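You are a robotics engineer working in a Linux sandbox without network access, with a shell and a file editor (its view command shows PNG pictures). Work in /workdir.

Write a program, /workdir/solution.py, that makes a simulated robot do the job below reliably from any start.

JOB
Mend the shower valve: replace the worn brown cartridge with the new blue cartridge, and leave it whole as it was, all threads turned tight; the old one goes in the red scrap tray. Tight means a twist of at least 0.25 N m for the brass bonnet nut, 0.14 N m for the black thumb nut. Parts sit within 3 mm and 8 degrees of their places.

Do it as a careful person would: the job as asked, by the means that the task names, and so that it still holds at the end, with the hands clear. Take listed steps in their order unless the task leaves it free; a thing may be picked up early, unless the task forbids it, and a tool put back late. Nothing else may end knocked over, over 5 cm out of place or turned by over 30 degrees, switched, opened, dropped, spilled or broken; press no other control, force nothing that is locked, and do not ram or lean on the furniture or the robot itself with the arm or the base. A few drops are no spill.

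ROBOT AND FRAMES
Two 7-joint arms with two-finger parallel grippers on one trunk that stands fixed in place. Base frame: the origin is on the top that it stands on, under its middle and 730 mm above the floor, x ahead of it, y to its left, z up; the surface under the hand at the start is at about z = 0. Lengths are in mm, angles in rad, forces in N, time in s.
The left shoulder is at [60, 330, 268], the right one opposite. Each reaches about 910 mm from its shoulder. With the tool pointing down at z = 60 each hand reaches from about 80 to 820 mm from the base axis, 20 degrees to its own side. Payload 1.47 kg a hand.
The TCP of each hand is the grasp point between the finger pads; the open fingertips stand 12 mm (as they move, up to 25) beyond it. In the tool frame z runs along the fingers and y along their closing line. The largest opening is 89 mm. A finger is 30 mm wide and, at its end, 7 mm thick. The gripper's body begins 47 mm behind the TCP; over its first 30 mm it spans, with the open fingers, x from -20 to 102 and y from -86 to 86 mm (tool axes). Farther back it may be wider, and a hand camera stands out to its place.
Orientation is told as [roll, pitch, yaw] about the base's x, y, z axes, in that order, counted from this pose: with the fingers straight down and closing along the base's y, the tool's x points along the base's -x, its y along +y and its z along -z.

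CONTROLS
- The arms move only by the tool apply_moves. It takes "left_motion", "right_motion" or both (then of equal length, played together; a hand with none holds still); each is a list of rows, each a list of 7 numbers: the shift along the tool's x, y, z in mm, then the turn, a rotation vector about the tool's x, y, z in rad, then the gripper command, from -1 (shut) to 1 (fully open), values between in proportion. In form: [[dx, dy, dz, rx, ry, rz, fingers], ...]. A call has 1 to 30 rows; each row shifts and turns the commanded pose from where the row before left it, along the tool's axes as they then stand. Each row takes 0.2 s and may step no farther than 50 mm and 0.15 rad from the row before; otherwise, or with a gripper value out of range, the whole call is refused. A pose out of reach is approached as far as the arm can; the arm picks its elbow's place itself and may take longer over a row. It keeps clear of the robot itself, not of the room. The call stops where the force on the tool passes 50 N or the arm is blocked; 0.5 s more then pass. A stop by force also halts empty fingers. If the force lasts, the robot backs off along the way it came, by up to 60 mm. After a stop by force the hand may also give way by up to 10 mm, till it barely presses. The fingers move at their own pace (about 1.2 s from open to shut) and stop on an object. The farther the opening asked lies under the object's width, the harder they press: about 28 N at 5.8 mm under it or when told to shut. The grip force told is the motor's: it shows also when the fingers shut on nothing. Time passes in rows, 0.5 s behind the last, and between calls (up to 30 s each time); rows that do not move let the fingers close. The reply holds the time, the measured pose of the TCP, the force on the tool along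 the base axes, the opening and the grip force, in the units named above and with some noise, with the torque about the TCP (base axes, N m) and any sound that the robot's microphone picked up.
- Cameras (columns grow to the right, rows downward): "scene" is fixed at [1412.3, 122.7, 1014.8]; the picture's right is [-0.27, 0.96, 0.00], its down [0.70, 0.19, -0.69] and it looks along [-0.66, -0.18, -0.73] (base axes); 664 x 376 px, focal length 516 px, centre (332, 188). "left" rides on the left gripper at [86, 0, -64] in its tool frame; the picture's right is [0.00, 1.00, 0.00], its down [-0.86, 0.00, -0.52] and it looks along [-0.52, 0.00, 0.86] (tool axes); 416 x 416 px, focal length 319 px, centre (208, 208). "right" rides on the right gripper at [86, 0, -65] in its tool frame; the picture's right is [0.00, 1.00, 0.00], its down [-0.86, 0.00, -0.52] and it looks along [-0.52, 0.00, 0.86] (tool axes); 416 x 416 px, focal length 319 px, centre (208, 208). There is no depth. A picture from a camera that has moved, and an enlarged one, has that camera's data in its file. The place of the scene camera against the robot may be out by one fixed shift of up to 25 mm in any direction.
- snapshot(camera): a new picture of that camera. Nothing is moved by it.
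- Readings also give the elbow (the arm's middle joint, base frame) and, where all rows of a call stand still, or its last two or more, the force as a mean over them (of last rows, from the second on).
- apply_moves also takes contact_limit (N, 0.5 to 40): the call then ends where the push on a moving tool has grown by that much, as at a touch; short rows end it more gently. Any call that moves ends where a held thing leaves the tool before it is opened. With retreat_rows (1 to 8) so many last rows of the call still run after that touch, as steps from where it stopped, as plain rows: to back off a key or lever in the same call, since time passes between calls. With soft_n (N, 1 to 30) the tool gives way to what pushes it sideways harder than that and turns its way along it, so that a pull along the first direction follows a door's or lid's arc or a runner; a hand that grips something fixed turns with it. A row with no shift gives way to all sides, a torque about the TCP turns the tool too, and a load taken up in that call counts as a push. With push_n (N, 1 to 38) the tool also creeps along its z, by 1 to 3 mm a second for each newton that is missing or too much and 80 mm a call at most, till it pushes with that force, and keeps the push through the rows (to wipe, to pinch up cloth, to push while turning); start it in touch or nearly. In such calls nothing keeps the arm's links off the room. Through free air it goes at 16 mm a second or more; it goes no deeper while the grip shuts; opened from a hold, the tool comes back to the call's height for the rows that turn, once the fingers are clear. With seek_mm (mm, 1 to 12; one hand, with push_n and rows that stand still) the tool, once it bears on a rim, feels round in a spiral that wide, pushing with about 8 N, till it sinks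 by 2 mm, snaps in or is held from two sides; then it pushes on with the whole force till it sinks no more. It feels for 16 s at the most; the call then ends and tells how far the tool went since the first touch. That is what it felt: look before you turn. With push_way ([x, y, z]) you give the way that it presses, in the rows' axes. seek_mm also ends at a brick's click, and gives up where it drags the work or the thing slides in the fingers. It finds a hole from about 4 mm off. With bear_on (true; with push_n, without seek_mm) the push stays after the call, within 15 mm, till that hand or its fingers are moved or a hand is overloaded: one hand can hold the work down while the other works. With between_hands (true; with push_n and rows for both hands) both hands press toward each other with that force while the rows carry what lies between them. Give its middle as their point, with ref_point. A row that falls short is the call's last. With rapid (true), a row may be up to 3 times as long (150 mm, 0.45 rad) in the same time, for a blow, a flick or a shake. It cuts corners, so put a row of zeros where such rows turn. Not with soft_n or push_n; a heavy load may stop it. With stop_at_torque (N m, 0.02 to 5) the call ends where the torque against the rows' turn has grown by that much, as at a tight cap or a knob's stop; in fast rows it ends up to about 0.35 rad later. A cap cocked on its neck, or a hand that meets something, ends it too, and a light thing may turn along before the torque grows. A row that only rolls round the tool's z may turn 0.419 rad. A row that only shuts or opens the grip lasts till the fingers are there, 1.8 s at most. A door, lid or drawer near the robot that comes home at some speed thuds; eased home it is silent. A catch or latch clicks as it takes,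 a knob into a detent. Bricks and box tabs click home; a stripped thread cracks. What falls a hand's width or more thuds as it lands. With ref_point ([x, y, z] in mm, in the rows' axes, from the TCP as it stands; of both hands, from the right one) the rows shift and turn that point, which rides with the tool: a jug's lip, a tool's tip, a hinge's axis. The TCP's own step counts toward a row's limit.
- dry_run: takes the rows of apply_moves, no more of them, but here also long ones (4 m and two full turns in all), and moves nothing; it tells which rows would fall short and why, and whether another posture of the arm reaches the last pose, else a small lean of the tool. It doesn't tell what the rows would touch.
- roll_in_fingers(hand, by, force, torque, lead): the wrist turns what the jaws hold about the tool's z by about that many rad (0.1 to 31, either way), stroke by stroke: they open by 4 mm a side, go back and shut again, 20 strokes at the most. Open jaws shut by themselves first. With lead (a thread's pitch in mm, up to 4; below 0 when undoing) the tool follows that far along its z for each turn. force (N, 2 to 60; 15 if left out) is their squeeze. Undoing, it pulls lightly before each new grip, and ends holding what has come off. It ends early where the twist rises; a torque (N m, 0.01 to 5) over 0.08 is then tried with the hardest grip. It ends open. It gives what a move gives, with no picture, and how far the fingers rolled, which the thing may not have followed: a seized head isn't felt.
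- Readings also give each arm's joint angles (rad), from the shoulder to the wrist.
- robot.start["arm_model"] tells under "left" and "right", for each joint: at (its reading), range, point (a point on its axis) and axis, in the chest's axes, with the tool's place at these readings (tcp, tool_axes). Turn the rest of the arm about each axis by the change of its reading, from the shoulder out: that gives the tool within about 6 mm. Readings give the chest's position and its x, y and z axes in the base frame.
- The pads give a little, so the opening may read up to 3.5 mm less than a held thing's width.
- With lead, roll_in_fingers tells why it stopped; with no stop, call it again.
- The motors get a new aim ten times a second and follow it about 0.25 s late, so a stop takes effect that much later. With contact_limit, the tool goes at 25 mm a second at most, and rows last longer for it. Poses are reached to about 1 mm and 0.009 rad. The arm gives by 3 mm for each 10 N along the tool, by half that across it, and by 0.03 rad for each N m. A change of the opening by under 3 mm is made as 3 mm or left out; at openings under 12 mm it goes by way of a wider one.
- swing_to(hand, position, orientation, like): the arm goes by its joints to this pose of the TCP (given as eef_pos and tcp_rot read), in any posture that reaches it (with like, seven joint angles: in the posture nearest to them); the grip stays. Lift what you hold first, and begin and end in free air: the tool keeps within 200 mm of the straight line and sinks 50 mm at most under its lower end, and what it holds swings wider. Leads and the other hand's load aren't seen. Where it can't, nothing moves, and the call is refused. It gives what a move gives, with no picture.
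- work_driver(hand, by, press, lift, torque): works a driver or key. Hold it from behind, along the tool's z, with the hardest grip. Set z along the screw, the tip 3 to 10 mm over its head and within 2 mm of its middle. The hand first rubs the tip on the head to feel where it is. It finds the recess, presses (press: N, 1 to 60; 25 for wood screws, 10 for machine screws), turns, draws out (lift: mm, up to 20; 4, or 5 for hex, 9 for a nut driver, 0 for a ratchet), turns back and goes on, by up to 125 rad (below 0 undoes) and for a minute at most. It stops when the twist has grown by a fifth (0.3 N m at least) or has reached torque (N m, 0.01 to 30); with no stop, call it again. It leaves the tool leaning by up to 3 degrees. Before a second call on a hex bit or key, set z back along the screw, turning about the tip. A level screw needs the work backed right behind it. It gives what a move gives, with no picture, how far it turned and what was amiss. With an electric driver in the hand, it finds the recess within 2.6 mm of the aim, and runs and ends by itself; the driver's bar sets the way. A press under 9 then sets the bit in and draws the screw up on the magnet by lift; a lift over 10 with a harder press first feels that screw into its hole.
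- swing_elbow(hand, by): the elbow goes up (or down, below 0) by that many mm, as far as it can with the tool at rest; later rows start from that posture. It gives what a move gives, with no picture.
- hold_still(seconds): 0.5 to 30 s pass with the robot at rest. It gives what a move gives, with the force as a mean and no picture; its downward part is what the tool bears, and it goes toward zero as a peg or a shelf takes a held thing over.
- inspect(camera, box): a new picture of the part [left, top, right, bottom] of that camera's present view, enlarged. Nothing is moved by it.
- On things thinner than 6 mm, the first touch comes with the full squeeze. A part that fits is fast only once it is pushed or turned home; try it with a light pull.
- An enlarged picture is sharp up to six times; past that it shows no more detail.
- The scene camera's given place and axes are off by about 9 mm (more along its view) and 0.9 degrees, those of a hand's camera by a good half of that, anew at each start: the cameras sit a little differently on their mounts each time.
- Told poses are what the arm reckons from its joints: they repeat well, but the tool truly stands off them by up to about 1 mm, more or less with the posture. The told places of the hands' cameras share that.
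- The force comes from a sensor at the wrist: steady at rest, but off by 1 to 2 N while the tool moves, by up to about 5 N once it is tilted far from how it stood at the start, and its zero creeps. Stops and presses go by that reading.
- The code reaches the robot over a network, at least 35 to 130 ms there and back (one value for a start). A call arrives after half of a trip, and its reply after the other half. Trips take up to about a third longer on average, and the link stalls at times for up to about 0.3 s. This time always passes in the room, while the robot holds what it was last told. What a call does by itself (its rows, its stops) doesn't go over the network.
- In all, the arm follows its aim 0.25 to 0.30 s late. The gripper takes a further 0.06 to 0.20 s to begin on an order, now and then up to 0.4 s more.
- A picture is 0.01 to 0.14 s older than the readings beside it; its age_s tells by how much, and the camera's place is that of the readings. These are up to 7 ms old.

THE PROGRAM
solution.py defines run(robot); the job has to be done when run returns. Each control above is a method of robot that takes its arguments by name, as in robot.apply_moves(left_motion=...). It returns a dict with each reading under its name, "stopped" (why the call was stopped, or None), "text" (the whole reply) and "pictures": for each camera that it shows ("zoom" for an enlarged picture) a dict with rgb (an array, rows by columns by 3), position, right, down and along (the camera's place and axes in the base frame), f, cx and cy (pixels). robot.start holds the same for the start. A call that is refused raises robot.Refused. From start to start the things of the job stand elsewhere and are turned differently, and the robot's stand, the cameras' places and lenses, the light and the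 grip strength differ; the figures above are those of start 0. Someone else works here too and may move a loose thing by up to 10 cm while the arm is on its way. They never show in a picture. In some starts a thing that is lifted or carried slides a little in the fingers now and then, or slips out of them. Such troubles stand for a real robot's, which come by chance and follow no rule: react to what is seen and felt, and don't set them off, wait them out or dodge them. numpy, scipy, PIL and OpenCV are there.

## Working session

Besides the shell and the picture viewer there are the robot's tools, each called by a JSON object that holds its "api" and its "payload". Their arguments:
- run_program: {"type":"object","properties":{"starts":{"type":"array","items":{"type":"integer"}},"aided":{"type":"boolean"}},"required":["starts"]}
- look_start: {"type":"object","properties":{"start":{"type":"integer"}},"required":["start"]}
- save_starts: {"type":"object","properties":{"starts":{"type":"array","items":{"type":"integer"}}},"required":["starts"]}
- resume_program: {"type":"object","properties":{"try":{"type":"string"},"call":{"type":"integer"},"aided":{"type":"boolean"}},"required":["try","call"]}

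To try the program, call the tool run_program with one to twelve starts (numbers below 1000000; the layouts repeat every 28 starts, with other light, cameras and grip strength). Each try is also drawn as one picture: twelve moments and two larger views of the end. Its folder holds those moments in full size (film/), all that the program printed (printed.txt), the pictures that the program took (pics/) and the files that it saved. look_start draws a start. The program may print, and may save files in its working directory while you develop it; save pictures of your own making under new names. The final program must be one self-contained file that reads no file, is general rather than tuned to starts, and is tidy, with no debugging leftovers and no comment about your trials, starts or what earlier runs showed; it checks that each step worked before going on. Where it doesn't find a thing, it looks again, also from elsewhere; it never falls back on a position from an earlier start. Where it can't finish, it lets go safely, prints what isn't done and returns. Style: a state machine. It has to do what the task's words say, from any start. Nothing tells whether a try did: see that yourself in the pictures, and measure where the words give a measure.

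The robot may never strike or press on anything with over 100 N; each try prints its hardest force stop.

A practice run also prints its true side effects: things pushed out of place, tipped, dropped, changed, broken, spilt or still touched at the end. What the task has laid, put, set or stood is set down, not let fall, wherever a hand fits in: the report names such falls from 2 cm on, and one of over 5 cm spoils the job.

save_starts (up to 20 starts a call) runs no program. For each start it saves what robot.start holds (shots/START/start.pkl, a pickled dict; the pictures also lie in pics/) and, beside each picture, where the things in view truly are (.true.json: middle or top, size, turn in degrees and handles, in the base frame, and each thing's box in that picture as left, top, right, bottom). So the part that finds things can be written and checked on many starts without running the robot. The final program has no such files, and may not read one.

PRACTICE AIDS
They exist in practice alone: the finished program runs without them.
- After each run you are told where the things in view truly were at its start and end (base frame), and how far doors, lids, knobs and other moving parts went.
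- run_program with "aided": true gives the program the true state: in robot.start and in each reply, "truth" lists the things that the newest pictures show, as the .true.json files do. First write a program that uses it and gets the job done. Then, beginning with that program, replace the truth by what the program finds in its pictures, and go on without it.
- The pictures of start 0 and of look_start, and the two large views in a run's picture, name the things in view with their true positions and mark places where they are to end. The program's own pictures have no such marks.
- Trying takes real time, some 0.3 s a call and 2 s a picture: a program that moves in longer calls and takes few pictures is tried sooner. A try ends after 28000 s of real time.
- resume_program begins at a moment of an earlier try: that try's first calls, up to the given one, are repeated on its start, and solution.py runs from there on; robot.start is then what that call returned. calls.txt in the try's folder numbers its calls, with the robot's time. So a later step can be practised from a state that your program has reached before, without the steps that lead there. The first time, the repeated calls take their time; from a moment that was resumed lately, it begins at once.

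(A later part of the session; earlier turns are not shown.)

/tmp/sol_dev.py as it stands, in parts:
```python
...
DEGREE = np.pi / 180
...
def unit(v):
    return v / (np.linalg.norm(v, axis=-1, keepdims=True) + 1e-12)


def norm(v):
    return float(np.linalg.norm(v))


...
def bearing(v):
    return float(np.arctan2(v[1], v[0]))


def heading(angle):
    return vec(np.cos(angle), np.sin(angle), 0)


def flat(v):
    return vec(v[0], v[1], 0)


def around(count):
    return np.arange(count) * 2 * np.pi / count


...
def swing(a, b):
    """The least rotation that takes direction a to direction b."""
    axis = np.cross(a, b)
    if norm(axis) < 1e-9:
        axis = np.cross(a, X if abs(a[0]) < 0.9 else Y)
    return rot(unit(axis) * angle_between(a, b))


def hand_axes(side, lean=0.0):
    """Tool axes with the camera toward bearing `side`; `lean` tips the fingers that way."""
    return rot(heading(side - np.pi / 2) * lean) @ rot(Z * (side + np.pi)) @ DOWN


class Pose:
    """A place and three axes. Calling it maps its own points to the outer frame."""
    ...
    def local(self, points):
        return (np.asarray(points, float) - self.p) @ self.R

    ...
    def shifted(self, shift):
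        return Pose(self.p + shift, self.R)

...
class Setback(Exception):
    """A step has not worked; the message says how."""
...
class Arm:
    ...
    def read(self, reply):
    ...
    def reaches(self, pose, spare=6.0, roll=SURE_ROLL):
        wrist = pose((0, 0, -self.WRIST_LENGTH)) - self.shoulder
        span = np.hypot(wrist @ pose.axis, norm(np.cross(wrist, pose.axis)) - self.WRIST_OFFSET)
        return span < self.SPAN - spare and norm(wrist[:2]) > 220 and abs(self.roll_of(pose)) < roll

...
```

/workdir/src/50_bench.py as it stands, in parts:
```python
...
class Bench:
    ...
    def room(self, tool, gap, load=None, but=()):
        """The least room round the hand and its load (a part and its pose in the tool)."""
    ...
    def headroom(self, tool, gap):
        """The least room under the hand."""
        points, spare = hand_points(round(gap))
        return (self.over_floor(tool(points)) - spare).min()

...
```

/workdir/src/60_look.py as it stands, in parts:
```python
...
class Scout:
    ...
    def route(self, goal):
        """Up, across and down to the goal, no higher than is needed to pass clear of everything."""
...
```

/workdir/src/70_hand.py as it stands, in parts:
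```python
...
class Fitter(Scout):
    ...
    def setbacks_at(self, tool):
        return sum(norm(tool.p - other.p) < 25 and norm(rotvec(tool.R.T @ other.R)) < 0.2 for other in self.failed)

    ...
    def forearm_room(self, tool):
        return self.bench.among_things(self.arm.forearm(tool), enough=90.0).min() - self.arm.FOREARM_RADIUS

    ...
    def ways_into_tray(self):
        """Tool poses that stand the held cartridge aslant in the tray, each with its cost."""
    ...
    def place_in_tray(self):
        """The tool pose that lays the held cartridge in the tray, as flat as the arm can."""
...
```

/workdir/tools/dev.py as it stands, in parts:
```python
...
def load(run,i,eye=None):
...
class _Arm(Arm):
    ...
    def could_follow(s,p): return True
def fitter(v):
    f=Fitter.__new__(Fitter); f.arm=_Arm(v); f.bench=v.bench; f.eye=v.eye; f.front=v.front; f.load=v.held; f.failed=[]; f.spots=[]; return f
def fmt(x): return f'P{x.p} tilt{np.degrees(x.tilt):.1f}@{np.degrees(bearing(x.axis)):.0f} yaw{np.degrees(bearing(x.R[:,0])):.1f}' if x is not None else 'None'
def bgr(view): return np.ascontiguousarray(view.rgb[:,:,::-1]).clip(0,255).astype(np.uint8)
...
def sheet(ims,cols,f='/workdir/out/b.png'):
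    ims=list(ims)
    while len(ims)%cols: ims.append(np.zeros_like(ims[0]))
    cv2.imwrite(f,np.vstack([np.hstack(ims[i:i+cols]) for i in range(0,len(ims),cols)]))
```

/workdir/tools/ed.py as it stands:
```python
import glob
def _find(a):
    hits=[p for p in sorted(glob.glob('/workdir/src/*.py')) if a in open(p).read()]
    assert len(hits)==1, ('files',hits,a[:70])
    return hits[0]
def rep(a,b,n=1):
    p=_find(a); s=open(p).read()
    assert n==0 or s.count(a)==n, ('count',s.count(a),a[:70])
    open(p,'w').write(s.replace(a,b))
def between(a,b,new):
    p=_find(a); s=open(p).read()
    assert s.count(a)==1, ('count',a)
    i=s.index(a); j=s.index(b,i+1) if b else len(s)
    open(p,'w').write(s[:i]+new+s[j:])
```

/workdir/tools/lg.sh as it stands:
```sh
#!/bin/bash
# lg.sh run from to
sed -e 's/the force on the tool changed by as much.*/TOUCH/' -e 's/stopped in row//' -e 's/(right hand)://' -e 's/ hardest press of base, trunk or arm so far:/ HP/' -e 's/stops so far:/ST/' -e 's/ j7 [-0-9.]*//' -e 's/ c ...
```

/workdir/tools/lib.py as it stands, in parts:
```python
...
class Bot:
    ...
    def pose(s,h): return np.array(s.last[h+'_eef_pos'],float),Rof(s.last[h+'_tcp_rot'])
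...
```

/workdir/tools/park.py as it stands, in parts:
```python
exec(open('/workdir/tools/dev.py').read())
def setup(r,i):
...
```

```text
    #568 t1575 apply3 [765.5, -95.3, 328.9] [-0.501, 0.168, 2.314] F [-0.5, 0.5, 0.6] gap 0.0 J 0.1 0.6 0.3 1.2 -0.1 0.9 1.2 E -23/214
....................................................................................................................................................................................................................................................................................................................................................................................................................................................................................................................................................................................................................................................................................................................................................................................................................................................................................................................................................................................................................................................................................................................................................................................................................................................................................................................................................................................................................................................................................................................................................................................................................................................................................................................................................................................................................................................................................................................................................................................................................................................................................................................................................................................
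END calls 568 t 1575.3 wall 3481 cpu 75

start 72: the program ran to its end; ended at 1518 s after 538 calls; force stops 0; side effects: none; picture: runs/035_start72/film.png
truly, at the start (base frame, mm): new blue cartridge middle [500.0, 101.0, 60.0], turned 81.0 degrees; white shower knob middle [488.0, -71.0, 155.0], turned 45.0 degrees; nickel cover plate middle [488.0, -71.0, 127.0], turned 45.0 degrees; black thumb nut middle [445.0, -113.0, 128.0], turned 45.0 degrees; black thumb nut middle [530.0, -28.0, 128.0], turned 45.0 degrees; red scrap tray top [778.0, 64.0, 16.0], turned 45.0 degrees; leaflet middle [307.0, 122.0, 133.0], turned 46.0 degrees; shower valve middle [488.0, -71.0, 74.0], turned 45.0 degrees; shower valve board middle [523.0, -106.0, 12.0], turned 45.0 degrees
truly, at the end (base frame, mm): new blue cartridge middle [488.0, -70.0, 107.0], turned 81.0 degrees; white shower knob middle [488.0, -70.0, 155.0], turned 45.0 degrees; nickel cover plate middle [488.0, -71.0, 127.0], turned 45.0 degrees; black thumb nut middle [446.0, -113.0, 128.0], turned -47.0 degrees; black thumb nut middle [531.0, -28.0, 128.0], turned -46.0 degrees; worn brown cartridge middle [778.0, 59.0, 30.0], turned 160.0 degrees; red scrap tray top [778.0, 64.0, 16.0], turned 45.0 degrees; red scrap tray middle [778.0, 64.0, 27.0], turned 45.0 degrees; shower valve middle [488.0, -71.0, 74.0], turned 45.0 degrees; shower valve board middle [523.0, -106.0, 12.0], turned 45.0 degrees
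-0.0 0.7 1.1 E -13/224
    fit (v50) (P[779.32  61.19  12.  ] tilt0.0@0 yaw44.8 0.48)
    tray share 0.44
  fit_tray [780.33  62.9   27.  ] -> True cpu0.8
  tray_is_filled -> True cpu0.8
== finish [] call 537 t1515 wall3345
    #538 t1518 apply3 [741.8, -70.7, 331.3] [-0.503, 0.143, 2.318] F [0.4, 0.6, -0.1] gap 0.0 J 0.2 0.5 0.2 1.2 -0.0 0.9 1.1 E -11/228
.........................................................................................................................................................................................................................................................................................................................................................................................................................................................................................................................................................................................................................................................................................................................................................................................................................................................................................................................................................................................................................................................................................................................................................................................................................................................................................................................................................................................................................................................................................................................................................................................................................................................................................................................................................................................................................................................................................................................................................................................................................................................................................................................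...........................................................
END calls 538 t 1517.6 wall 3349 cpu 34

start 73: the program ran to its end; ended at 1482 s after 538 calls; force stops 0; side effects: none; picture: runs/035_start73/film.png
truly, at the start (base frame, mm): new blue cartridge middle [571.0, 33.0, 60.0], turned -11.0 degrees; white shower knob middle [594.0, -106.0, 155.0], turned 45.0 degrees; nickel cover plate middle [594.0, -106.0, 127.0], turned 45.0 degrees; black thumb nut middle [552.0, -148.0, 128.0], turned 45.0 degrees; black thumb nut middle [636.0, -64.0, 128.0], turned 45.0 degrees; red scrap tray top [884.0, 28.0, 16.0], turned 45.0 degrees; leaflet middle [388.0, 94.0, 133.0], turned 43.0 degrees; shower valve middle [594.0, -106.0, 74.0], turned 45.0 degrees
truly, at the end (base frame, mm): new blue cartridge middle [593.0, -107.0, 107.0], turned -40.0 degrees; white shower knob middle [593.0, -107.0, 155.0], turned 45.0 degrees; nickel cover plate middle [593.0, -107.0, 127.0], turned 45.0 degrees; black thumb nut middle [551.0, -149.0, 128.0], turned -2.0 degrees; black thumb nut middle [635.0, -64.0, 128.0], turned -40.0 degrees; worn brown cartridge middle [879.0, 7.0, 30.0], turned -75.0 degrees; red scrap tray top [884.0, 28.0, 16.0], turned 45.0 degrees; red scrap tray middle [884.0, 28.0, 27.0], turned 45.0 degrees; shower valve middle [593.0, -107.0, 74.0], turned 45.0 degrees; shower valve board middle [629.0, -141.0, 12.0], turned 45.0 degrees; radio tuning knob middle [56.0, 760.0, 206.0], turned to 0.0 degrees (shut 0.0, open 270.0); radio volume knob middle [28.0, 797.0, 206.0], turned to 0.0 degrees (shut 0.0, open 270.0)
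truly, parts that move: radio tuning knob turns from 0 (shut) to 270 (open) degrees: 0 at the start, 0 to 0 on the way, 0 at the end; radio volume knob turns from 0 (shut) to 270 (open) degrees: 0 at the start, 0 to 0 on the way, 0 at the end
.2 0.2 0.7 1.5 E 9/180
    fit (v50) (P[883.6   24.76  12.  ] tilt0.0@0 yaw45.2 0.59)
    tray share 0.39
  fit_tray [886.65  27.98  27.  ] -> True cpu0.3
  tray_is_filled -> True cpu0.3
== finish [] call 537 t1480 wall3366
    #538 t1482 apply5 [803.1, -117.0, 328.7] [-0.517, -0.078, 1.855] F [-0.1, 0.7, 0.6] gap 0.0 J 0.3 0.8 -0.1 0.9 0.2 1.0 1.5 E 6/176
......................................................................................................................................................................................................................................................................................................................................................................................................................................................................................................................................................................................................................................................................................................................................................................................................................................................................................................................................................................................................................................................................................................................................................................................................................................................................................................................................................................................................................................................................................................................................................................................................................................................................................................................................................................................................................................................................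..............................................................................................................................................................................................................................................................................................................
END calls 538 t 1482.2 wall 3369 cpu 34

start 74: the program ran to its end; ended at 1465 s after 545 calls; force stops 0; side effects: none; picture: runs/035_start74/film.png
truly, at the start (base frame, mm): new blue cartridge middle [615.0, 116.0, 60.0], turned 51.0 degrees; white shower knob middle [523.0, -106.0, 155.0], turned 45.0 degrees; nickel cover plate middle [523.0, -106.0, 127.0], turned 45.0 degrees; black thumb nut middle [481.0, -148.0, 128.0], turned 45.0 degrees; black thumb nut middle [566.0, -64.0, 128.0], turned 45.0 degrees; red scrap tray top [813.0, 28.0, 16.0], turned 45.0 degrees; leaflet middle [348.0, 71.0, 133.0], turned 44.0 degrees; shower valve middle [523.0, -106.0, 74.0], turned 45.0 degrees; shower valve board middle [559.0, -141.0, 12.0], turned 45.0 degrees
truly, at the end (base frame, mm): new blue cartridge middle [524.0, -106.0, 107.0], turned 52.0 degrees; white shower knob middle [524.0, -106.0, 156.0], turned 45.0 degrees; nickel cover plate middle [524.0, -106.0, 127.0], turned 45.0 degrees; black thumb nut middle [566.0, -64.0, 128.0], turned -47.0 degrees; worn brown cartridge middle [821.0, 38.0, 30.0], turned 165.0 degrees; red scrap tray top [813.0, 28.0, 16.0], turned 45.0 degrees; red scrap tray middle [813.0, 28.0, 27.0], turned 45.0 degrees; shower valve middle [524.0, -106.0, 74.0], turned 45.0 degrees; shower valve board middle [559.0, -141.0, 12.0], turned 45.0 degrees
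1.3 0.0 0.7 1.1 E -9/213
    fit (v51) (P[813.58  25.29  12.  ] tilt0.0@0 yaw45.1 0.52)
    tray share 0.42
  fit_tray [809.7   28.86  27.  ] -> True cpu0.3
  tray_is_filled -> True cpu0.3
== finish [] call 544 t1463 wall3289
    #545 t1464 apply3 [766.0, -102.2, 329.1] [-0.497, 0.161, 2.31] F [-0.9, 1.2, 0.1] gap 0.0 J 0.2 0.6 0.1 1.2 0.0 0.9 1.1 E -8/217
.........................................................................................................................................................................................................................................................................................................................................................................................................................................................................................................................................................................................................................................................................................................................................................................................................................................................................................................................................................................................................................................................................................................................................................................................................................................................................................................................................................................................................................................................................................................................................................................................................................................................................................................................................................................................................................................................................................................................................................................................................................................................................................................................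...........................................................
END calls 545 t 1464.5 wall 3291 cpu 39
```

```bash
cd /workdir; for d in runs/035_start*; do echo "$d TIGHT $(grep -c TIGHT $d/printed.txt) leant $(grep -c leant $d/printed.txt) blocked $(grep -c blocked $d/printed.txt) maxJ3_in_rolls $(grep roll_0 $d/printed.txt | sed -e 's/.* J //' | awk '{a=$3<0?-$3:$3; if(a>m)m=a} END{print m}')"; grep -E '^(Not done|Traceback|(survey|take_off|pick_up|turn_upright|put_aside|park|scrap|check_tray|fit_on|check_seat|back_off|give_up),)' $d/printed.txt; grep -oE "thud[a-z]*|crack[a-z]*|click[a-z]*" $d/printed.txt | sort | uniq -c | tr '\n' ' '; echo; done; grep -h "roll_0" runs/035_start58/printed.txt | sed -e 's/.*fingers rolled//' | tr '\n' ' ' | cut -c1-1800; W=200 tools/lg.sh 035_start62 "== scrap" "== pick_up"
```

```text
runs/035_start58 TIGHT 6 leant 0 blocked 0 maxJ3_in_rolls 1.2

runs/035_start59 TIGHT 6 leant 0 blocked 0 maxJ3_in_rolls 1.2

runs/035_start61 TIGHT 6 leant 0 blocked 0 maxJ3_in_rolls 1.1
pick_up, brass bonnet nut: the fingers touched something on the way in

runs/035_start62 TIGHT 6 leant 0 blocked 0 maxJ3_in_rolls 0.8
pick_up, cover plate: the fingers touched something on the way in

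runs/035_start65 TIGHT 6 leant 0 blocked 0 maxJ3_in_rolls 0.8

runs/035_start67 TIGHT 6 leant 0 blocked 0 maxJ3_in_rolls 1.1
pick_up, knob: the fingers shut to 0 mm, not on it

runs/035_start68 TIGHT 6 leant 0 blocked 0 maxJ3_in_rolls 1.1
fit_on, cover plate: it slipped out of the fingers

runs/035_start70 TIGHT 6 leant 0 blocked 0 maxJ3_in_rolls 1.1

runs/035_start71 TIGHT 6 leant 0 blocked 0 maxJ3_in_rolls 0.7
pick_up, knob: the fingers shut to 0 mm, not on it

runs/035_start72 TIGHT 6 leant 0 blocked 0 maxJ3_in_rolls 1.2

runs/035_start73 TIGHT 6 leant 0 blocked 0 maxJ3_in_rolls 0.8

runs/035_start74 TIGHT 6 leant 0 blocked 0 maxJ3_in_rolls 1.1

: -3.997 strokes: 3 : -3.997 strokes: 2 : -3.997 strokes: 2 : -3.997 strokes: 2 : -3.997 strokes: 2 : -3.997 strokes: 2 : -3.997 strokes: 2 : -3.997 strokes: 2 : -3.718 strokes: 2 : -3.997 strokes: 3 : -3.997 strokes: 2 : -3.997 strokes: 2 : -3.997 strokes: 2 : -3.997 strokes: 2 : -3.997 strokes: 2 : -3.997 strokes: 2 : -3.997 strokes: 2 : -3.718 strokes: 2 : -3.997 strokes: 2 : -3.997 strokes: 2 : -3.997 strokes: 2 : -3.997 strokes: 2 : 3.997 strokes: 2 : 3.997 strokes: 2 : 3.997 strokes: 2 : 3.997 strokes: 2 : 2.775 strokes: 3 TIGHT : 0.017 strokes: 2 TIGHT : 3.997 strokes: 2 : 3.997 strokes: 2 : 3.997 strokes: 2 : 3.997 strokes: 2 : 3.997 strokes: 2 : 3.997 strokes: 2 : 3.997 strokes: 2 : 3.997 strokes: 2 : 3.997 strokes: 2 : 2.182 strokes: 3 TIGHT : 0.035 strokes: 2 TIGHT : 3.997 strokes: 2 : 3.997 strokes: 2 : 3.997 strokes: 2 : 3.997 strokes: 2 : 3.997 strokes: 2 : 3.997 strokes: 2 : 3.997 strokes: 2 : 3.997 strokes: 2 : 3.997 strokes: 2 : 2.129 strokes: 3 TIGHT : 0.017 strokes: 2 TIGHT 
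== scrap [worn cartridge] call 225 t724 wall1703
 #226 t727 apply10 [722.2, -8.6, 274.9] [-0.494, 0.185, 2.306] F [0.5, 0.5, -1.4] gap 10.1 J -0.0 0.7 0.7 1.3 -0.6 0.8 1.6 E -70/207
 fit (v17) (P[882.21 25.81 12. ] yaw44.8 0.49)
 tray share 0.83
 fit_tray [881.24 26.18 27. ] -> True
 fit (v18) (P[758.06 6.97 207.4 ] tilt30.3@-158 yaw37.9 0.82)
 fit (v18) (P[757.66 6.82 207.45] tilt30.3@-157 yaw37.9 0.87)
 grip [-0.27 0.25 77.75] tilt [-0.2 0.13] spin -81.2 True
 place_in_tray -> P[841.99 14.41 77.7 ] tilt132.2@-5 yaw-5.2
 #230 t732 apply11 [842.4, 14.3, 113.4] [0.006, 0.834, 3.051] F [0.6, 1.0, -1.0] gap 10.1 J 0.4 1.3 0.4 0.6 -1.2 0.7 1.2 E -33/29
 #231 t734 apply13c [842.4, 14.6, 76.5] [0.005, 0.836, 3.051] F [0.7, 1.0, 0.4] gap 10.1 J 0.4 1.4 0.3 0.6 -1.2 0.7 1.2 E -30/2 r11: TOUCH
 tray share 0.77
 tray_is_under_hand -> True
 #233 t736 apply1 [842.4, 14.6, 76.5] [0.005, 0.836, 3.051] F [0.5, 0.7, 0.1] gap 24.8 J 0.4 1.4 0.3 0.6 -1.2 0.7 1.2 E -30/2
 #234 t738 apply5 [801.8, 18.3, 113.6] [0.005, 0.836, 3.051] F [0.4, 0.3, -0.2] gap 24.8 J 0.4 1.1 0.3 1.0 -1.3 0.6 1.4 E -48/97
== check_tray [worn cartridge] call 234 t738 wall1739
 #235 t741 apply12 [789.6, -112.6, 234.7] [-0.516, -0.079, 1.854] F [0.3, 0.7, -0.2] gap 24.8 J -0.1 0.8 0.6 1.2 -0.5 0.7 1.8 E -64/178
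 fit (v20) (P[886.79 28.25 12. ] yaw44.8 0.51)
 tray share 0.39
 fit_tray [882.21 25.81 27. ] -> True
 tray_is_filled -> True
== pick_up [new cartridge] call 236 t741 wall1744
```

```bash
cd /workdir && cat > /tmp/t4.py <<'E'
exec(open('/workdir/tools/dev.py').read())
ims=[]
for run,idx in (('035_start62',(17,18,20,52)),('035_start67',(60,)),('035_start71',(60,)),('035_start74',(50,)),('035_start58',(49,))):
    for i in idx:
        v=load(run,i); im=cv2.resize(bgr(v),(380,380)); cv2.putText(im,f'{run[4:]} v{i}',(5,18),0,0.6,(0,255,255),2); ims.append(im)
sheet(ims,4)
E
python /tmp/t4.py
```

```text
(no output)
```

View /workdir/out/b.png

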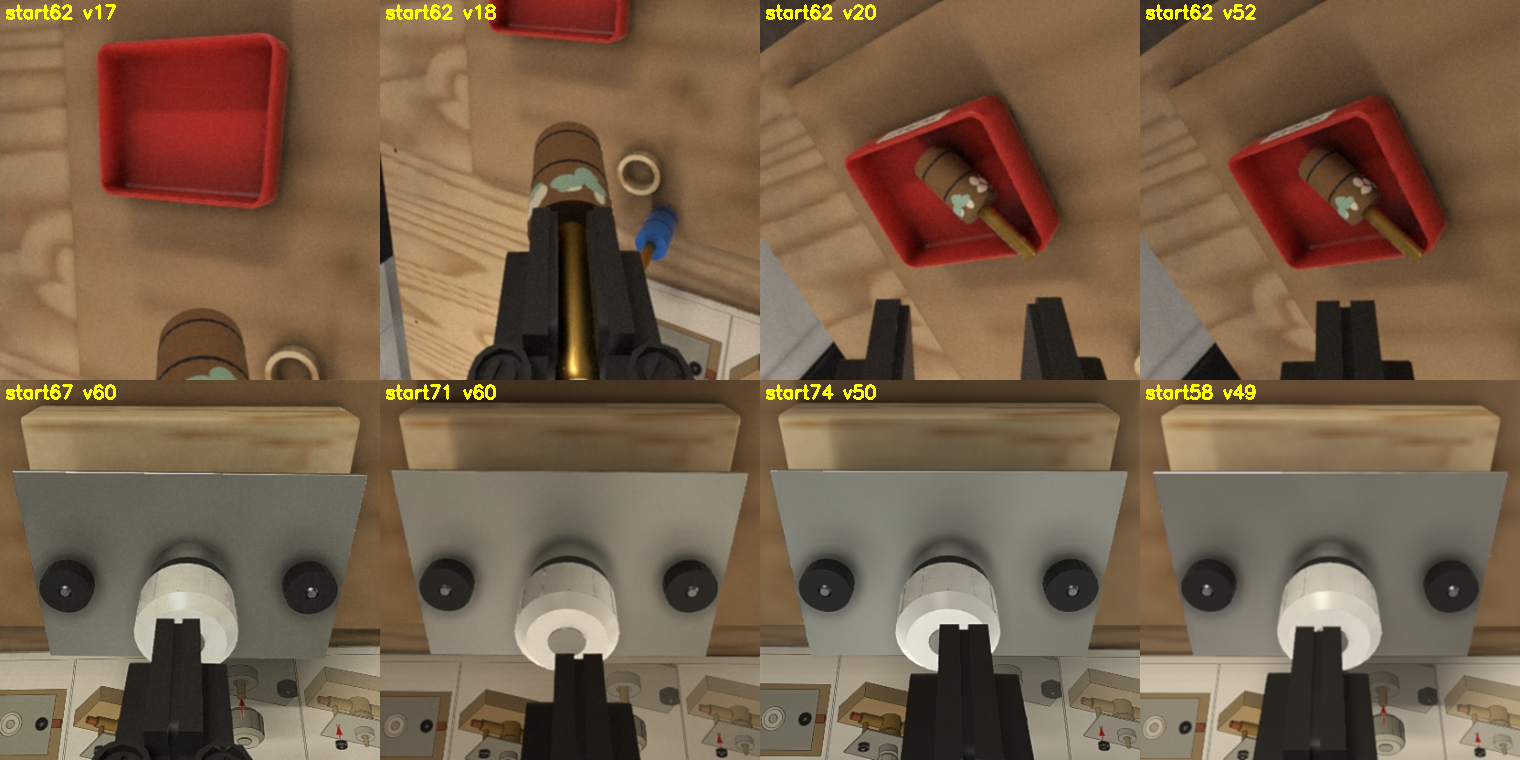

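```bash
cd /workdir && grep -h "place_in_tray" runs/03[015]_start*/printed.txt | sort -k4 | awk '{print}' | cut -c1-90 | uniq -c | tail -40; cat > /tmp/t5.py <<'E'
exec(open('/workdir/tools/dev.py').read())
v=load('035_start62',18); f=fitter(v); b=f.bench
part,grip=f.load; tray=b.tray.pose
print(fmt(tray), grip.p)
rows=[]
for cost,tool in f.ways_into_tray():
    foot=tray.local(tool(grip.p)); ax=tray.R.T@(tool*grip).axis; slope=np.degrees(np.arcsin(ax[2]))
    end=foot+95*unit(flat(ax)); over=(np.abs(end)[:2]-(55,40)).max()
    if over>0: continue
    rows.append((cost,slope,over,foot[:2].round(),np.degrees(bearing(-ax)).round(),tool))
rows.sort(key=lambda r:r[0]); print(len(rows))
out=[]
for r in rows:
    tool=r[-1]
    fr=f.forearm_room(tool); hr=b.headroom(tool,25)
    if hr<5 or fr<0: continue
    r8=b.room(tool.shifted(8*Z),25,f.load); rm=min(b.room(tool.shifted(k*Z),25,f.load,[b.tray]) for k in (0,50))
    if r8>2 and rm>3: out.append((min(fr,rm),r[:5],fr,hr,r8,rm,f.arm.reaches(tool.shifted(40*Z),3)))
for o in sorted(out,key=lambda o:-o[0])[:25]: print([np.round(x,1) for x in o[1]],np.round(o[2:6],1),o[6])
E
python /tmp/t5.py; cat src/50_bench.py | sed -n 1,108p
```

```text
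      1   place_in_tray -> P[810.    -1.36  62.37] tilt116.1@75 yaw75.2 cpu0.5
      1   place_in_tray -> P[811.9   -2.22  62.55] tilt116.3@75 yaw74.7 cpu0.5
      1   place_in_tray -> P[807.6   -4.14  62.72] tilt116.4@76 yaw75.3 cpu0.5
      1   place_in_tray -> P[811.96   0.08  63.11] tilt116.4@75 yaw75.0 cpu0.5
      1   place_in_tray -> P[812.14   0.58  63.74] tilt116.6@75 yaw74.9 cpu0.5
      1   place_in_tray -> P[813.65   1.91  62.37] tilt116.2@75 yaw75.0 cpu0.5
      1   place_in_tray -> P[849.4   24.71  76.8 ] tilt132.0@5 yaw5.0 cpu0.5
      1   place_in_tray -> P[779.9   39.72  62.58] tilt116.2@75 yaw74.9 cpu0.5
      1   place_in_tray -> P[709.8   91.3   69.13] tilt122.2@93 yaw92.7 cpu0.5
      1   place_in_tray -> P[810.68  -0.45  62.44] tilt116.1@75 yaw75.0 cpu0.5
      1   place_in_tray -> P[809.98  -0.67  58.07] tilt115.0@75 yaw75.0 cpu0.5
      1   place_in_tray -> P[810.55  -0.7   60.46] tilt115.9@75 yaw75.1 cpu0.6
      1   place_in_tray -> P[810.48  -0.83  62.15] tilt116.4@75 yaw74.9 cpu0.5
      1   place_in_tray -> P[810.33  -0.9   61.14] tilt115.8@75 yaw75.2 cpu0.5
      1   place_in_tray -> P[810.96  -1.41  63.1 ] tilt116.2@75 yaw75.1 cpu0.5
      1   place_in_tray -> P[813.28  -1.98  62.37] tilt116.1@75 yaw74.8 cpu0.5
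      1   place_in_tray -> P[809.84  -2.48  63.33] tilt116.4@75 yaw75.0 cpu0.6
      1   place_in_tray -> P[841.99  14.41  77.7 ] tilt132.2@-5 yaw-5.2 cpu0.6
      1   place_in_tray -> P[700.42  14.75  85.9 ] tilt142.3@-1 yaw-1.2 cpu0.8
      1   place_in_tray -> P[687.9  142.44  74.56] tilt128.1@98 yaw98.3 cpu0.6
      1   place_in_tray -> P[841.91  16.62  77.66] tilt132.2@-5 yaw-5.0 cpu0.5
      1   place_in_tray -> P[849.19  22.05  77.96] tilt132.1@5 yaw5.2 cpu0.6
      1   place_in_tray -> P[851.33  23.06  78.07] tilt132.1@5 yaw5.0 cpu0.6
      1   place_in_tray -> P[704.66  27.2   83.44] tilt138.6@-42 yaw-41.6 cpu0.8
      1   place_in_tray -> P[777.15  27.69  61.8 ] tilt116.4@65 yaw64.8 cpu0.6
      1   place_in_tray -> P[847.43  29.63  80.48] tilt135.5@15 yaw15.2 cpu0.5
      1   place_in_tray -> P[848.65  30.65  81.63] tilt135.4@15 yaw15.2 cpu0.5
      1   place_in_tray -> P[847.84  32.66  80.57] tilt135.4@15 yaw15.1 cpu0.5
      1   place_in_tray -> P[780.41  39.43  63.18] tilt116.6@75 yaw74.9 cpu0.5
      1   place_in_tray -> P[811.31  77.38  68.15] tilt122.4@65 yaw65.0 cpu0.5
      1   place_in_tray -> P[567.84 116.76  63.45] tilt116.1@129 yaw128.6 cpu0.5
      1   place_in_tray -> P[568.15 117.68  63.63] tilt116.6@128 yaw128.2 cpu0.6
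      1   place_in_tray -> P[671.72 134.1   62.67] tilt116.6@65 yaw64.9 cpu0.6
      1   place_in_tray -> P[618.26 239.45  63.29] tilt116.3@102 yaw102.0 cpu0.4
      1   place_in_tray -> P[613.38 241.76  67.69] tilt121.9@102 yaw102.1 cpu0.5
P[882.21  25.81  12.  ] tilt0.0@0 yaw44.8 [ 0.21 -0.14 77.7 ]
86
# ---------------------------------------------------------------- the bench

class Bench:
    """All the things, where they are known to be, and the room between them."""

    GRID = np.mgrid[-415:416:5.0, -215:116:5.0, BOARD_TOP:BOARD_TOP + 1][..., 0].transpose(1, 2, 0)

    def __init__(self):
        self.board, self.bare = Thing("board", BOARD), None
        self.valve = Thing("valve", VALVE, [("brass", NECK + PIPES + POSTS)])
        self.leaflet = Thing("leaflet", SHEET, [("paper", SHEET)], BEHIND_SHEET)
        self.tray = Thing("red scrap tray", TRAY, [("red", TRAY)])
        self.knob = Part("knob", KNOB, [("pale", KNOB)], (0, 0, 139), 29, [(17, 44)],
                         STEM.at(0, 0, CARTRIDGE_SEAT))
        self.nuts = [thumb_nut(-60), thumb_nut(60)]
        self.plate = Part("cover plate", PLATE, [("grey", PLATE)], (0, 0, 118), 30, [(11, 40)], POSTS)
        self.bonnet = Part("brass bonnet nut", BONNET, [("brass", BONNET)], (0, 0, 88), 34, [(13, 50)],
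                           NECK, Thread(1.5, 4.5, 0.35))
        self.old = cartridge("worn cartridge", [("brass", STEM), ("brown", BARREL)])
        self.new = cartridge("new cartridge", [("blue", BARREL), ("brass", STEM)])
        self.new.seated = False
        self.parts = [self.knob, *self.nuts, self.plate, self.bonnet, self.old, self.new]
        self.face = sum((part.shape.at(*part.seat) for part in (self.plate, *self.nuts, self.knob)), Shape())

    def known(self, but=()):
        things = [self.valve, self.leaflet, self.tray, *self.parts]
        return [thing for thing in things if thing.pose is not None and thing not in but]

    def assembly(self):
        """The valve's shape with all that is on it."""
        return sum((part.shape.at(*part.seat) for part in self.parts if part.seated), VALVE)

    def seat_of(self, part):
        return self.valve.pose * Pose(part.seat)

    def put_valve(self, pose):
        self.valve.pose = pose
        for part in self.parts:
            if part.seated:
                part.pose = self.seat_of(part)

    def over_floor(self, points):
        """The heights of points over the board or, beside it, over the table."""
        if self.board.pose is None:
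            return points[:, 2] - BOARD_TOP
        return np.minimum(points[:, 2], BOARD.distance(self.board.pose.local(points)))

    def among_things(self, points, but=(), enough=40.0):
        """How far each point is from the nearest thing, if that is less than enough."""
        room = np.full(len(points), enough)
        for thing in self.known(but):
            local = thing.pose.local(points)
            near = np.linalg.norm(local - thing.solid.middle, axis=1) < thing.solid.radius + enough
            if near.any():
                room[near] = np.minimum(room[near], thing.solid.distance(local[near]))
        return room

    def room(self, tool, gap, load=None, but=()):
        """The least room round the hand and its load (a part and its pose in the tool)."""
        points, spare = hand_points(round(gap))
        points = tool(points)
        room = (self.among_things(points, but, 55.0) - spare).min()
        if load:
            room = min(room, self.among_things((tool * load[1])(load[0].skin), but).min())
        return room

    def headroom(self, tool, gap):
        """The least room under the hand."""
        points, spare = hand_points(round(gap))
        return (self.over_floor(tool(points)) - spare).min()

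    def from_board_edge(self, points):
        """How far inside the board's edge each point lies, seen from above."""
        low, high = BOARD.boxes[0]
        local = self.board.pose.local(points)
        return np.minimum(local - low, high - local)[..., :2].min(-1)

    def in_sight(self, eye, point, clear, but=()):
        """Whether nothing stands between the eye and a ball of that radius round the point."""
        steps = np.arange(clear, norm(eye - point), 3.0)[:, None]
        return self.among_things(point + steps * unit(eye - point), but).min() > 1

    def painted(self, colour, but=()):
        """The shapes and poses of the known things that show this colour."""
        alike = {"black": ("black", "blue"), "grey": ("grey", "pale", "black"),
                 "pale": ("grey", "pale")}.get(colour, (colour,))
        return [(piece, thing.pose) for thing in self.known(but) for name, piece in thing.paints
                if name in alike or thing is self.leaflet]

    def map_bare_wood(self, views):
        """Notes for each spot of the board how far round it the pictures show nothing but wood."""
        bare = np.zeros(self.GRID.shape[:2], bool)
        for view in views:
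            grey = view.tones.mean(-1)
            busy = np.hypot(cv2.Sobel(grey, -1, 1, 0), cv2.Sobel(grey, -1, 0, 1)) > 40
            plain = (view.colour("wood") > 0.5) & ~busy & ~view.behind_hand
            plain &= ~view.shadow_of([(thing.solid, thing.pose) for thing in self.known()])
            plain[[0, -1]] = plain[:, [0, -1]] = False
            bare |= view.sample(plain.astype(np.float32), view.pixel(self.board.pose(self.GRID))) > 0.5
        bare[[0, -1]] = bare[:, [0, -1]] = False
        self.bare = 5 * cv2.distanceTransform(bare.astype(np.uint8), cv2.DIST_L2, 5)

    def bare_round(self, points):
        """How far the board is bare round the spots under these points."""
        cells = np.round((self.board.pose.local(points) - self.GRID[0, 0])[:, :2] / 5).astype(int)
        return self.bare[tuple(np.clip(cells, 0, np.array(self.bare.shape) - 1).T)]
```

```bash
cd /workdir && cat > /tmp/t5.py <<'E'
exec(open('/workdir/tools/dev.py').read())
v=load('035_start62',18); f=fitter(v); b=f.bench
part,grip=f.load; tray=b.tray.pose
def span(pose):
    w=pose((0,0,-247))-f.arm.shoulder
    return np.hypot(w@pose.axis,norm(np.cross(w,pose.axis))-76)
rows=[]
for yaw,slope in product(np.arange(-60,-10,5)*DEGREE,(32,35,38,40,42,45,48)):
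    R = hand_axes(bearing(tray.R[:, 0]) + yaw, (90 - slope) * DEGREE)
    turned = Pose((0, 0, 0), swing(R @ grip.axis, -R[:, 2]) @ R)
    offset = -flat(turned(grip.p)) - Z * (turned * grip)(part.shape.corners)[:, 2].min()
    best=None
    for foot in (vec(x, y, TRAY_FLOOR) for x in range(0, 43, 2) for y in range(-34, 1, 2)):
        over = (np.abs(foot - part.height * heading(yaw))[:2] - (55, 40)).max()
        tool = turned.shifted(tray(foot) + offset)
        if span(tool)<645 and span(tool.shifted(40*Z))<645 and (best is None or over<best[0]) and b.room(tool.shifted(8*Z),25,f.load)>4: best=(over,foot,tool)
    if best and best[0]<12:
        tool=best[2]
        print(round(np.degrees(yaw)),slope,'over',round(best[0],1),best[1][:2],'span',round(span(tool)),'forearm',round(f.forearm_room(tool)),'head',round(b.headroom(tool,25)),'room',round(min(b.room(tool.shifted(k*Z),25,f.load,[b.tray]) for k in (0,50))))
E
python /tmp/t5.py; grep -h "place_in_tray -> P\[8[45]" -A2 runs/03[015]_start*/printed.txt | grep apply13c | cut -c1-170
```

```text
-55 32 over 11.8 [  0. -26.] span 636 forearm 7 head 30 room 4
-55 38 over 11.8 [  0. -26.] span 645 forearm 8 head 34 room 9
-50 32 over 10.8 [  0. -22.] span 625 forearm -3 head 30 room -1
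-50 35 over 2.8 [  4. -30.] span 635 forearm -9 head 32 room 2
-50 38 over 2.8 [  4. -30.] span 639 forearm 2 head 34 room 4
-50 40 over 2.8 [  4. -30.] span 643 forearm 9 head 36 room 13
-50 42 over 4.8 [  2. -28.] span 645 forearm 17 head 37 room 14
-45 38 over 3.2 [ 20. -24.] span 645 forearm -3 head 34 room 4
-45 40 over -1.8 [ 14. -30.] span 644 forearm 4 head 36 room 3
-45 42 over 2.2 [ 10. -30.] span 645 forearm 12 head 37 room 8
-45 45 over 8.2 [  4. -26.] span 645 forearm 24 head 39 room 18
-40 40 over 7.1 [ 24. -14.] span 642 forearm 0 head 36 room 3
-40 42 over -0.2 [ 18. -26.] span 645 forearm 8 head 37 room 4
-40 45 over 5.1 [ 14. -16.] span 645 forearm 21 head 39 room 13
-40 48 over 11.8 [  6. -14.] span 645 forearm 33 head 41 room 24
-35 42 over -3.2 [ 26. -18.] span 645 forearm 4 head 37 room -2
-35 45 over 2.8 [ 20. -14.] span 645 forearm 17 head 39 room 10
-35 48 over 8.8 [14. -6.] span 645 forearm 30 head 41 room 22
-30 42 over 7.5 [34.  0.] span 643 forearm 1 head 37 room -2
-30 45 over 1.5 [26. -6.] span 645 forearm 14 head 39 room 8
-30 48 over 9.3 [18. -4.] span 645 forearm 28 head 41 room 20
-25 45 over 1.1 [30. -2.] span 645 forearm 13 head 39 room 6
-25 48 over 9.1 [22.  0.] span 645 forearm 27 head 41 room 19
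-20 45 over 4.3 [30. -2.] span 644 forearm 12 head 39 room 6
-15 42 over 2.8 [ 34. -10.] span 645 forearm -1 head 37 room -1
-15 45 over 6.8 [30.  0.] span 645 forearm 13 head 39 room 8
    #179 t725 apply13c [847.9, 33.2, 80.4] [-0.007, 0.78, -2.882] F [0.7, -0.5, 1.3] gap 10.0 J 0.4 1.4 0.0 0.6 -0.4 0.4 0.4 E -11/4 r12: TOUCH
    #181 t713 apply13c [850.3, 24.7, 75.9] [0.002, 0.85, -3.051] F [0.0, 0.0, 0.7] gap 10.1 J 0.5 1.4 -0.2 0.6 -0.5 0.4 0.8 E -11/5 r12: TOUCH
    #191 t706 apply13c [851.9, 22.5, 76.4] [0.0, 0.845, -3.049] F [0.2, -0.3, 2.9] gap 9.9 J 0.4 1.4 0.3 0.5 -1.1 0.5 0.9 E -28/-6 r12: TOUCH
    #231 t734 apply13c [842.4, 14.6, 76.5] [0.005, 0.836, 3.051] F [0.7, 1.0, 0.4] gap 10.1 J 0.4 1.4 0.3 0.6 -1.2 0.7 1.2 E -30/2 r11: TOUCH
    #235 t709 apply13c [850.0, 21.3, 77.7] [-0.004, 0.839, -3.06] F [1.6, 0.8, 1.3] gap 10.1 J 0.3 1.4 0.4 0.6 -1.1 0.5 1.0 E -32/2 r11: TOUCH
    #230 t722 apply13c [848.6, 29.7, 80.2] [-0.002, 0.782, -2.881] F [0.3, 1.0, 0.3] gap 9.9 J 0.3 1.4 0.5 0.5 -1.0 0.5 0.6 E -27/-6 r12: TOUCH
```

```bash
cd /workdir && grep -h -A8 "^== scrap" runs/0{29,30,31,35}_start*/printed.txt | grep "  grip" | awk '{print $4, $5}' | tr -d ']' | tr '\n' ';' | cut -c1-900; echo; grep -h -A12 "^== take_off \[worn" runs/035_start6*/printed.txt | grep -E "lean " | cut -c1-200; cat > /tmp/t6.py <<'E'
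exec(open('/workdir/tools/dev.py').read())
import os
for run in ('035_start62','035_start65','035_start73','031_start64','031_start52','030_start45','030_start48','030_start66','035_start61','035_start59','035_start67'):
  for G in (77.5,84,88):
    for i in range(15,30):
        v=load(run,i)
        if v.held and v.held[0].name.startswith('worn'): last=v
    f=fitter(last); b=f.bench; part,grip=f.load; grip=grip.shifted(Z*(G-77.5)); f.load=(part,grip); tray=b.tray.pose
    tool=f.place_in_tray()
    foot=tray.local(tool(grip.p)); ax=tray.R.T@(tool*grip).axis; slope=np.degrees(np.arcsin(ax[2]))
    end=foot+95*unit(flat(ax)); over=(np.abs(end)[:2]-(55,40)).max()
    print(run,G,'slope %.0f over %.1f'%(slope,over),foot[:2].round(),end[:2].round(),'forearm %.0f'%f.forearm_room(tool))
E
python /tmp/t6.py; grep -n "def finger_reach" -A8 src/*.py; grep -n "def fingers" -A22 src/*.py
```

```text
77.7 ;76.94 tilt;0.17 77.7;-0.01 77.18;78.3 ;0.07 77.74;77.92 tilt;-0.03 77.47;77.7 ;77.95 tilt;77.31 tilt;78.74 tilt;77.99 tilt;78.43 tilt;0.14 77.08;77.9 ;78.13 tilt;77.76 tilt;77.81 tilt;0.05 78.47;78.18 tilt;0.12 77.42;0.12 77.54;78.06 tilt;78. ;77.21 tilt;-0.07 76.54;78.01 tilt;78.15 tilt;77.98 tilt;77.95 tilt;-0.13 78.;78.29 tilt;-0.22 76.66;78.75 tilt;77.98 tilt;-0.01 77.34;77.84 tilt;77.75 tilt;76.91 tilt;0.03 77.49;78.1 ;77.72 tilt;0.05 78.47;-0.07 77.86;-0.13 78.47;78.59 tilt;

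      lean 138.0:-4 138.7:-7 142.3:-6 144.8:-6 147.5:-6 150.7:-7 154.6:-7 156.7:-6 160.0:-6 162.4:-6 164.5:-7 167.7:-6 170.1:-5 172.3:-5 178.2:-1
      lean 137.4:-5 138.2:-10 140.7:-10 144.7:-9 147.1:-9 149.3:-9 151.1:-10 154.3:-9 156.5:-9 162.6:-9 165.0:-10 168.3:-7 169.6:-8 172.4:-8 177.9:-2
      lean 136.8:-5 136.9:-11 139.5:-13 142.4:-12 145.5:-13 147.4:-13 153.6:-12 156.3:-13 158.5:-12 161.4:-13 163.4:-13 167.6:-10 168.8:-11 180.1:1
      lean 137.2:-5 137.3:-11 141.5:-10 143.5:-10 146.1:-10 148.7:-11 150.4:-10 159.7:3
      lean 160.1:-4 160.2:-9 160.6:-10 164.5:-10 168.8:-11 175.5:-9 177.5:-9 179.9:-9 186.7:-1
      lean 137.7:-5 137.7:-11 137.9:-13 141.7:-14 145.6:-13 151.1:-13 154.5:-13 157.0:-13 160.8:-13 162.7:-13 166.0:-12 168.5:-12 172.5:-11 173.4:1
      lean 173.6:-6 179.3:-1 181.4:-0
035_start62 77.5 slope 42 over 8.8 [  0. -24.] [-61.  49.] forearm 19
035_start62 84 slope 48 over 7.5 [21.  0.] [-61.  47.] forearm 35
035_start62 88 slope 45 over 3.6 [35.  0.] [-59.  16.] forearm 24
035_start65 77.5 slope 42 over 5.1 [ 14. -16.] [-59.  45.] forearm 9
035_start65 84 slope 48 over 8.5 [28. 16.] [-61.  48.] forearm 32
035_start65 88 slope 45 over 5.1 [ 14. -16.] [-59.  45.] forearm 29
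035_start73 77.5 slope 45 over 7.5 [21.  0.] [-61.  47.] forearm 18
035_start73 84 slope 42 over 5.1 [ 14. -16.] [-59.  45.] forearm 15
035_start73 88 slope 45 over 5.1 [ 14. -16.] [-59.  45.] forearm 31
031_start64 77.5 slope 45 over 7.5 [21.  0.] [-61.  47.] forearm 18
031_start64 84 slope 42 over 8.8 [  0. -24.] [-61.  49.] forearm 25
031_start64 88 slope 45 over 5.1 [ 14. -16.] [-59.  45.] forearm 32
031_start52 77.5 slope 42 over 5.1 [ 14. -16.] [-59.  45.] forearm 9
031_start52 84 slope 42 over 5.1 [ 14. -16.] [-59.  45.] forearm 14
031_start52 88 slope 45 over 5.1 [ 14. -16.] [-59.  45.] forearm 29
030_start45 77.5 slope 45 over 7.5 [21.  0.] [-61.  47.] forearm 17
030_start45 84 slope 42 over 8.8 [ -0. -24.] [-61.  49.] forearm 24
030_start45 88 slope 45 over 5.1 [ 14. -16.] [-59.  45.] forearm 31
030_start48 77.5 slope 42 over 8.8 [  0. -24.] [-61.  49.] forearm 19
030_start48 84 slope 48 over 7.5 [21. -0.] [-61.  47.] forearm 35
030_start48 88 slope 45 over 5.1 [ 14. -16.] [-59.  45.] forearm 30
030_start66 77.5 slope 42 over 5.1 [ 14. -16.] [-59.  45.] forearm 8
030_start66 84 slope 45 over 6.3 [28.  0.] [-61.  32.] forearm 17
030_start66 88 slope 48 over 7.5 [21.  0.] [-61.  48.] forearm 36
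035_start61 77.5 slope 48 over -7.7 [-42.  16.] [ 47. -16.] forearm 38
035_start61 84 slope 52 over -7.5 [-42.   0.] [47. 32.] forearm 38
035_start61 88 slope 48 over -7.7 [-42.   8.] [ 47. -24.] forearm 38
035_start59 77.5 slope 32 over -7.5 [-42.   0.] [ 47. -32.] forearm 23
035_start59 84 slope 32 over -7.5 [-42.   0.] [ 47. -32.] forearm 26
035_start59 88 slope 32 over -7.5 [-42.   0.] [ 47. -32.] forearm 29
035_start67 77.5 slope 26 over -8.5 [42. 16.] [-40. -31.] forearm 32
035_start67 84 slope 26 over -8.5 [42. 16.] [-40. -31.] forearm 36
035_start67 88 slope 26 over -8.5 [42. 16.] [-40. -31.] forearm 38
src/20_shape.py:134:def finger_reach(gap):
src/20_shape.py-135-    """How far the fingertips stand beyond the TCP at this opening."""
src/20_shape.py-136-    return float(np.interp(gap, [0, 10, 25, 35, 50, 70, 89], [24.8, 25.4, 25.3, 24.9, 23.3, 18.8, 12.5]))
src/20_shape.py-137-
src/20_shape.py-138-
src/20_shape.py-139-@lru_cache(None)
src/20_shape.py-140-def fingers(gap):
src/20_shape.py-141-    """The fingers and their links in the tool frame."""
src/20_shape.py-142-    tip, boxes = finger_reach(gap), []
src/20_shape.py:140:def fingers(gap):
src/20_shape.py-141-    """The fingers and their links in the tool frame."""
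src/20_shape.py-142-    tip, boxes = finger_reach(gap), []
src/20_shape.py-143-    for side in (-1, 1):
src/20_shape.py-144-        for half, y0, y1, z0, z1 in ((15, 0, 7, -38, 0), (12, 6, 14, -45, -15), (15, 4, 22, -54, -38),
src/20_shape.py-145-                                     (15, 8, 41, -85, -52)):
src/20_shape.py-146-            y = sorted((side * (gap / 2 + y0), side * (gap / 2 + y1)))
src/20_shape.py-147-            boxes.append(((-half, y[0], tip + z0), (half, y[1], tip + z1)))
src/20_shape.py-148-    return Shape(boxes=boxes)
src/20_shape.py-149-
src/20_shape.py-150-
src/20_shape.py-151-@lru_cache(None)
src/20_shape.py-152-def hand_points(gap):
src/20_shape.py-153-    """Points all over the hand in the tool frame, and how much room each needs to spare."""
src/20_shape.py-154-    groups = ((fingers(gap).skin(10), 0), (PALM.skin(14), 5), (WRIST.skin(20), 8))
src/20_shape.py-155-    return (np.vstack([points for points, _ in groups]),
src/20_shape.py-156-            np.concatenate([np.full(len(points), spare) for points, spare in groups]))
src/20_shape.py-157-
src/20_shape.py-158-
```

```bash
cd /workdir && python - <<'E'
exec(open('/workdir/tools/ed.py').read())
between('    def ways_into_tray(self):','    # ---- taking and letting go','''    def ways_into_tray(self):
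        """Tool poses that stand the held cartridge aslant in the tray.

        Each comes with its cost, and with how far from the tray's walls the stem's tip will lie.
        """
        (part, grip), tray = self.load, self.bench.tray.pose
        feet = np.mgrid[-42:43:4, -28:29:4, TRAY_FLOOR:TRAY_FLOOR + 1].reshape(3, -1).T
        for yaw, slope in product(around(48), (26, 32, 38, 42, 45, 48, 52, 60, 75)):
            R = hand_axes(bearing(tray.R[:, 0]) + yaw, (90 - slope) * DEGREE)
            turned = Pose((0, 0, 0), swing(R @ grip.axis, -R[:, 2]) @ R)
            offset = -flat(turned(grip.p)) - Z * (turned * grip)(part.shape.corners)[:, 2].min()
            insides = ((60, 45) - np.abs(feet - part.height * heading(yaw))[:, :2]).min(1)
            for foot, inside in zip(feet[insides > -5], insides[insides > -5]):
                tool = turned.shifted(tray(foot) + offset)
                if self.arm.reaches(tool, 3):
                    cost = slope + 1.5 * max(13 - inside, 0) + abs(foot[1]) / 4 + 25 * self.setbacks_at(tool)
                    yield cost, inside, tool

    def place_in_tray(self):
        """The tool pose that lays the held cartridge in the tray, as flat as the arm can."""
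        bench, ways = self.bench, sorted(self.ways_into_tray(), key=lambda way: way[0])
        for margin, least in ((20, 7), (10, 7), (10, 2), (3, -5)):
            clear = (tool for _, inside, tool in ways
                     if inside > least and self.forearm_room(tool) > margin
                     and self.arm.reaches(tool.shifted(40 * Z), 3)
                     and bench.headroom(tool, 25) > 12 and bench.room(tool.shifted(8 * Z), 25, self.load) > 4
                     and all(bench.room(tool.shifted(rise * Z), 25, self.load, [bench.tray]) > margin
                             for rise in (0, 50)))
            for tool in islice(clear, 6):
                if self.arm.could_follow(self.route(tool.shifted(35 * Z)) + [tool]):
                    return tool
        raise Setback("the hand cannot get at the tray")

''')
E
sed -n '/def ways_into_tray/,/def grasp/p' src/70_hand.py | tail -8
cat > /tmp/t6.py <<'E'
exec(open('/workdir/tools/dev.py').read())
import os
from multiprocessing import Pool
def job(run):
  out=[]; last=None
  for i in range(15,34):
        v=load(run,i)
        if v.held and v.held[0].name.startswith('worn'): last=v
  if last is None: return run+' none'
  for G in (77.5,88):
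    f=fitter(last); b=f.bench; part,grip=f.load; grip=grip.shifted(Z*(G-77.5)); f.load=(part,grip); tray=b.tray.pose
    t0=time.process_time(); tool=f.place_in_tray(); t0=time.process_time()-t0
    foot=tray.local(tool(grip.p)); ax=tray.R.T@(tool*grip).axis; slope=np.degrees(np.arcsin(ax[2]))
    end=foot+95*unit(flat(ax)); ins=((60,45)-np.abs(end)[:2]).min()
    out.append('%.0f: slope %.0f inside %.1f %s %s fa %.0f %.1fs'%(G,slope,ins,foot[:2].round(),end[:2].round(),f.forearm_room(tool),t0))
  return f'{run} {tray.p[:2].round()} '+' | '.join(out)
runs=[os.path.basename(d) for d in sorted(glob.glob('/workdir/runs/03[015]_start*'))]
with Pool(4) as p: print('\n'.join(p.map(job,runs)))
E
OMP_NUM_THREADS=1 python /tmp/t6.py
```

```text
            for tool in islice(clear, 6):
                if self.arm.could_follow(self.route(tool.shifted(35 * Z)) + [tool]):
                    return tool
        raise Setback("the hand cannot get at the tray")

    # ---- taking and letting go

    def grasp(self, part, hold):multiprocessing.pool.RemoteTraceback: 
"""
Traceback (most recent call last):
  File "/tmp/t6.py", line 7, in job
    v=load(run,i)
  File "<string>", line 9, in load
FileNotFoundError: [Errno 2] No such file or directory: '/workdir/runs/030_start32/v025.pkl'
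"""

The above exception was the direct cause of the following exception:

Traceback (most recent call last):
  File "/tmp/t6.py", line 18, in <module>
    with Pool(4) as p: print('\n'.join(p.map(job,runs)))
                                       ~~~~~^^^^^^^^^^
FileNotFoundError: [Errno 2] No such file or directory: '/workdir/runs/030_start32/v025.pkl'
```

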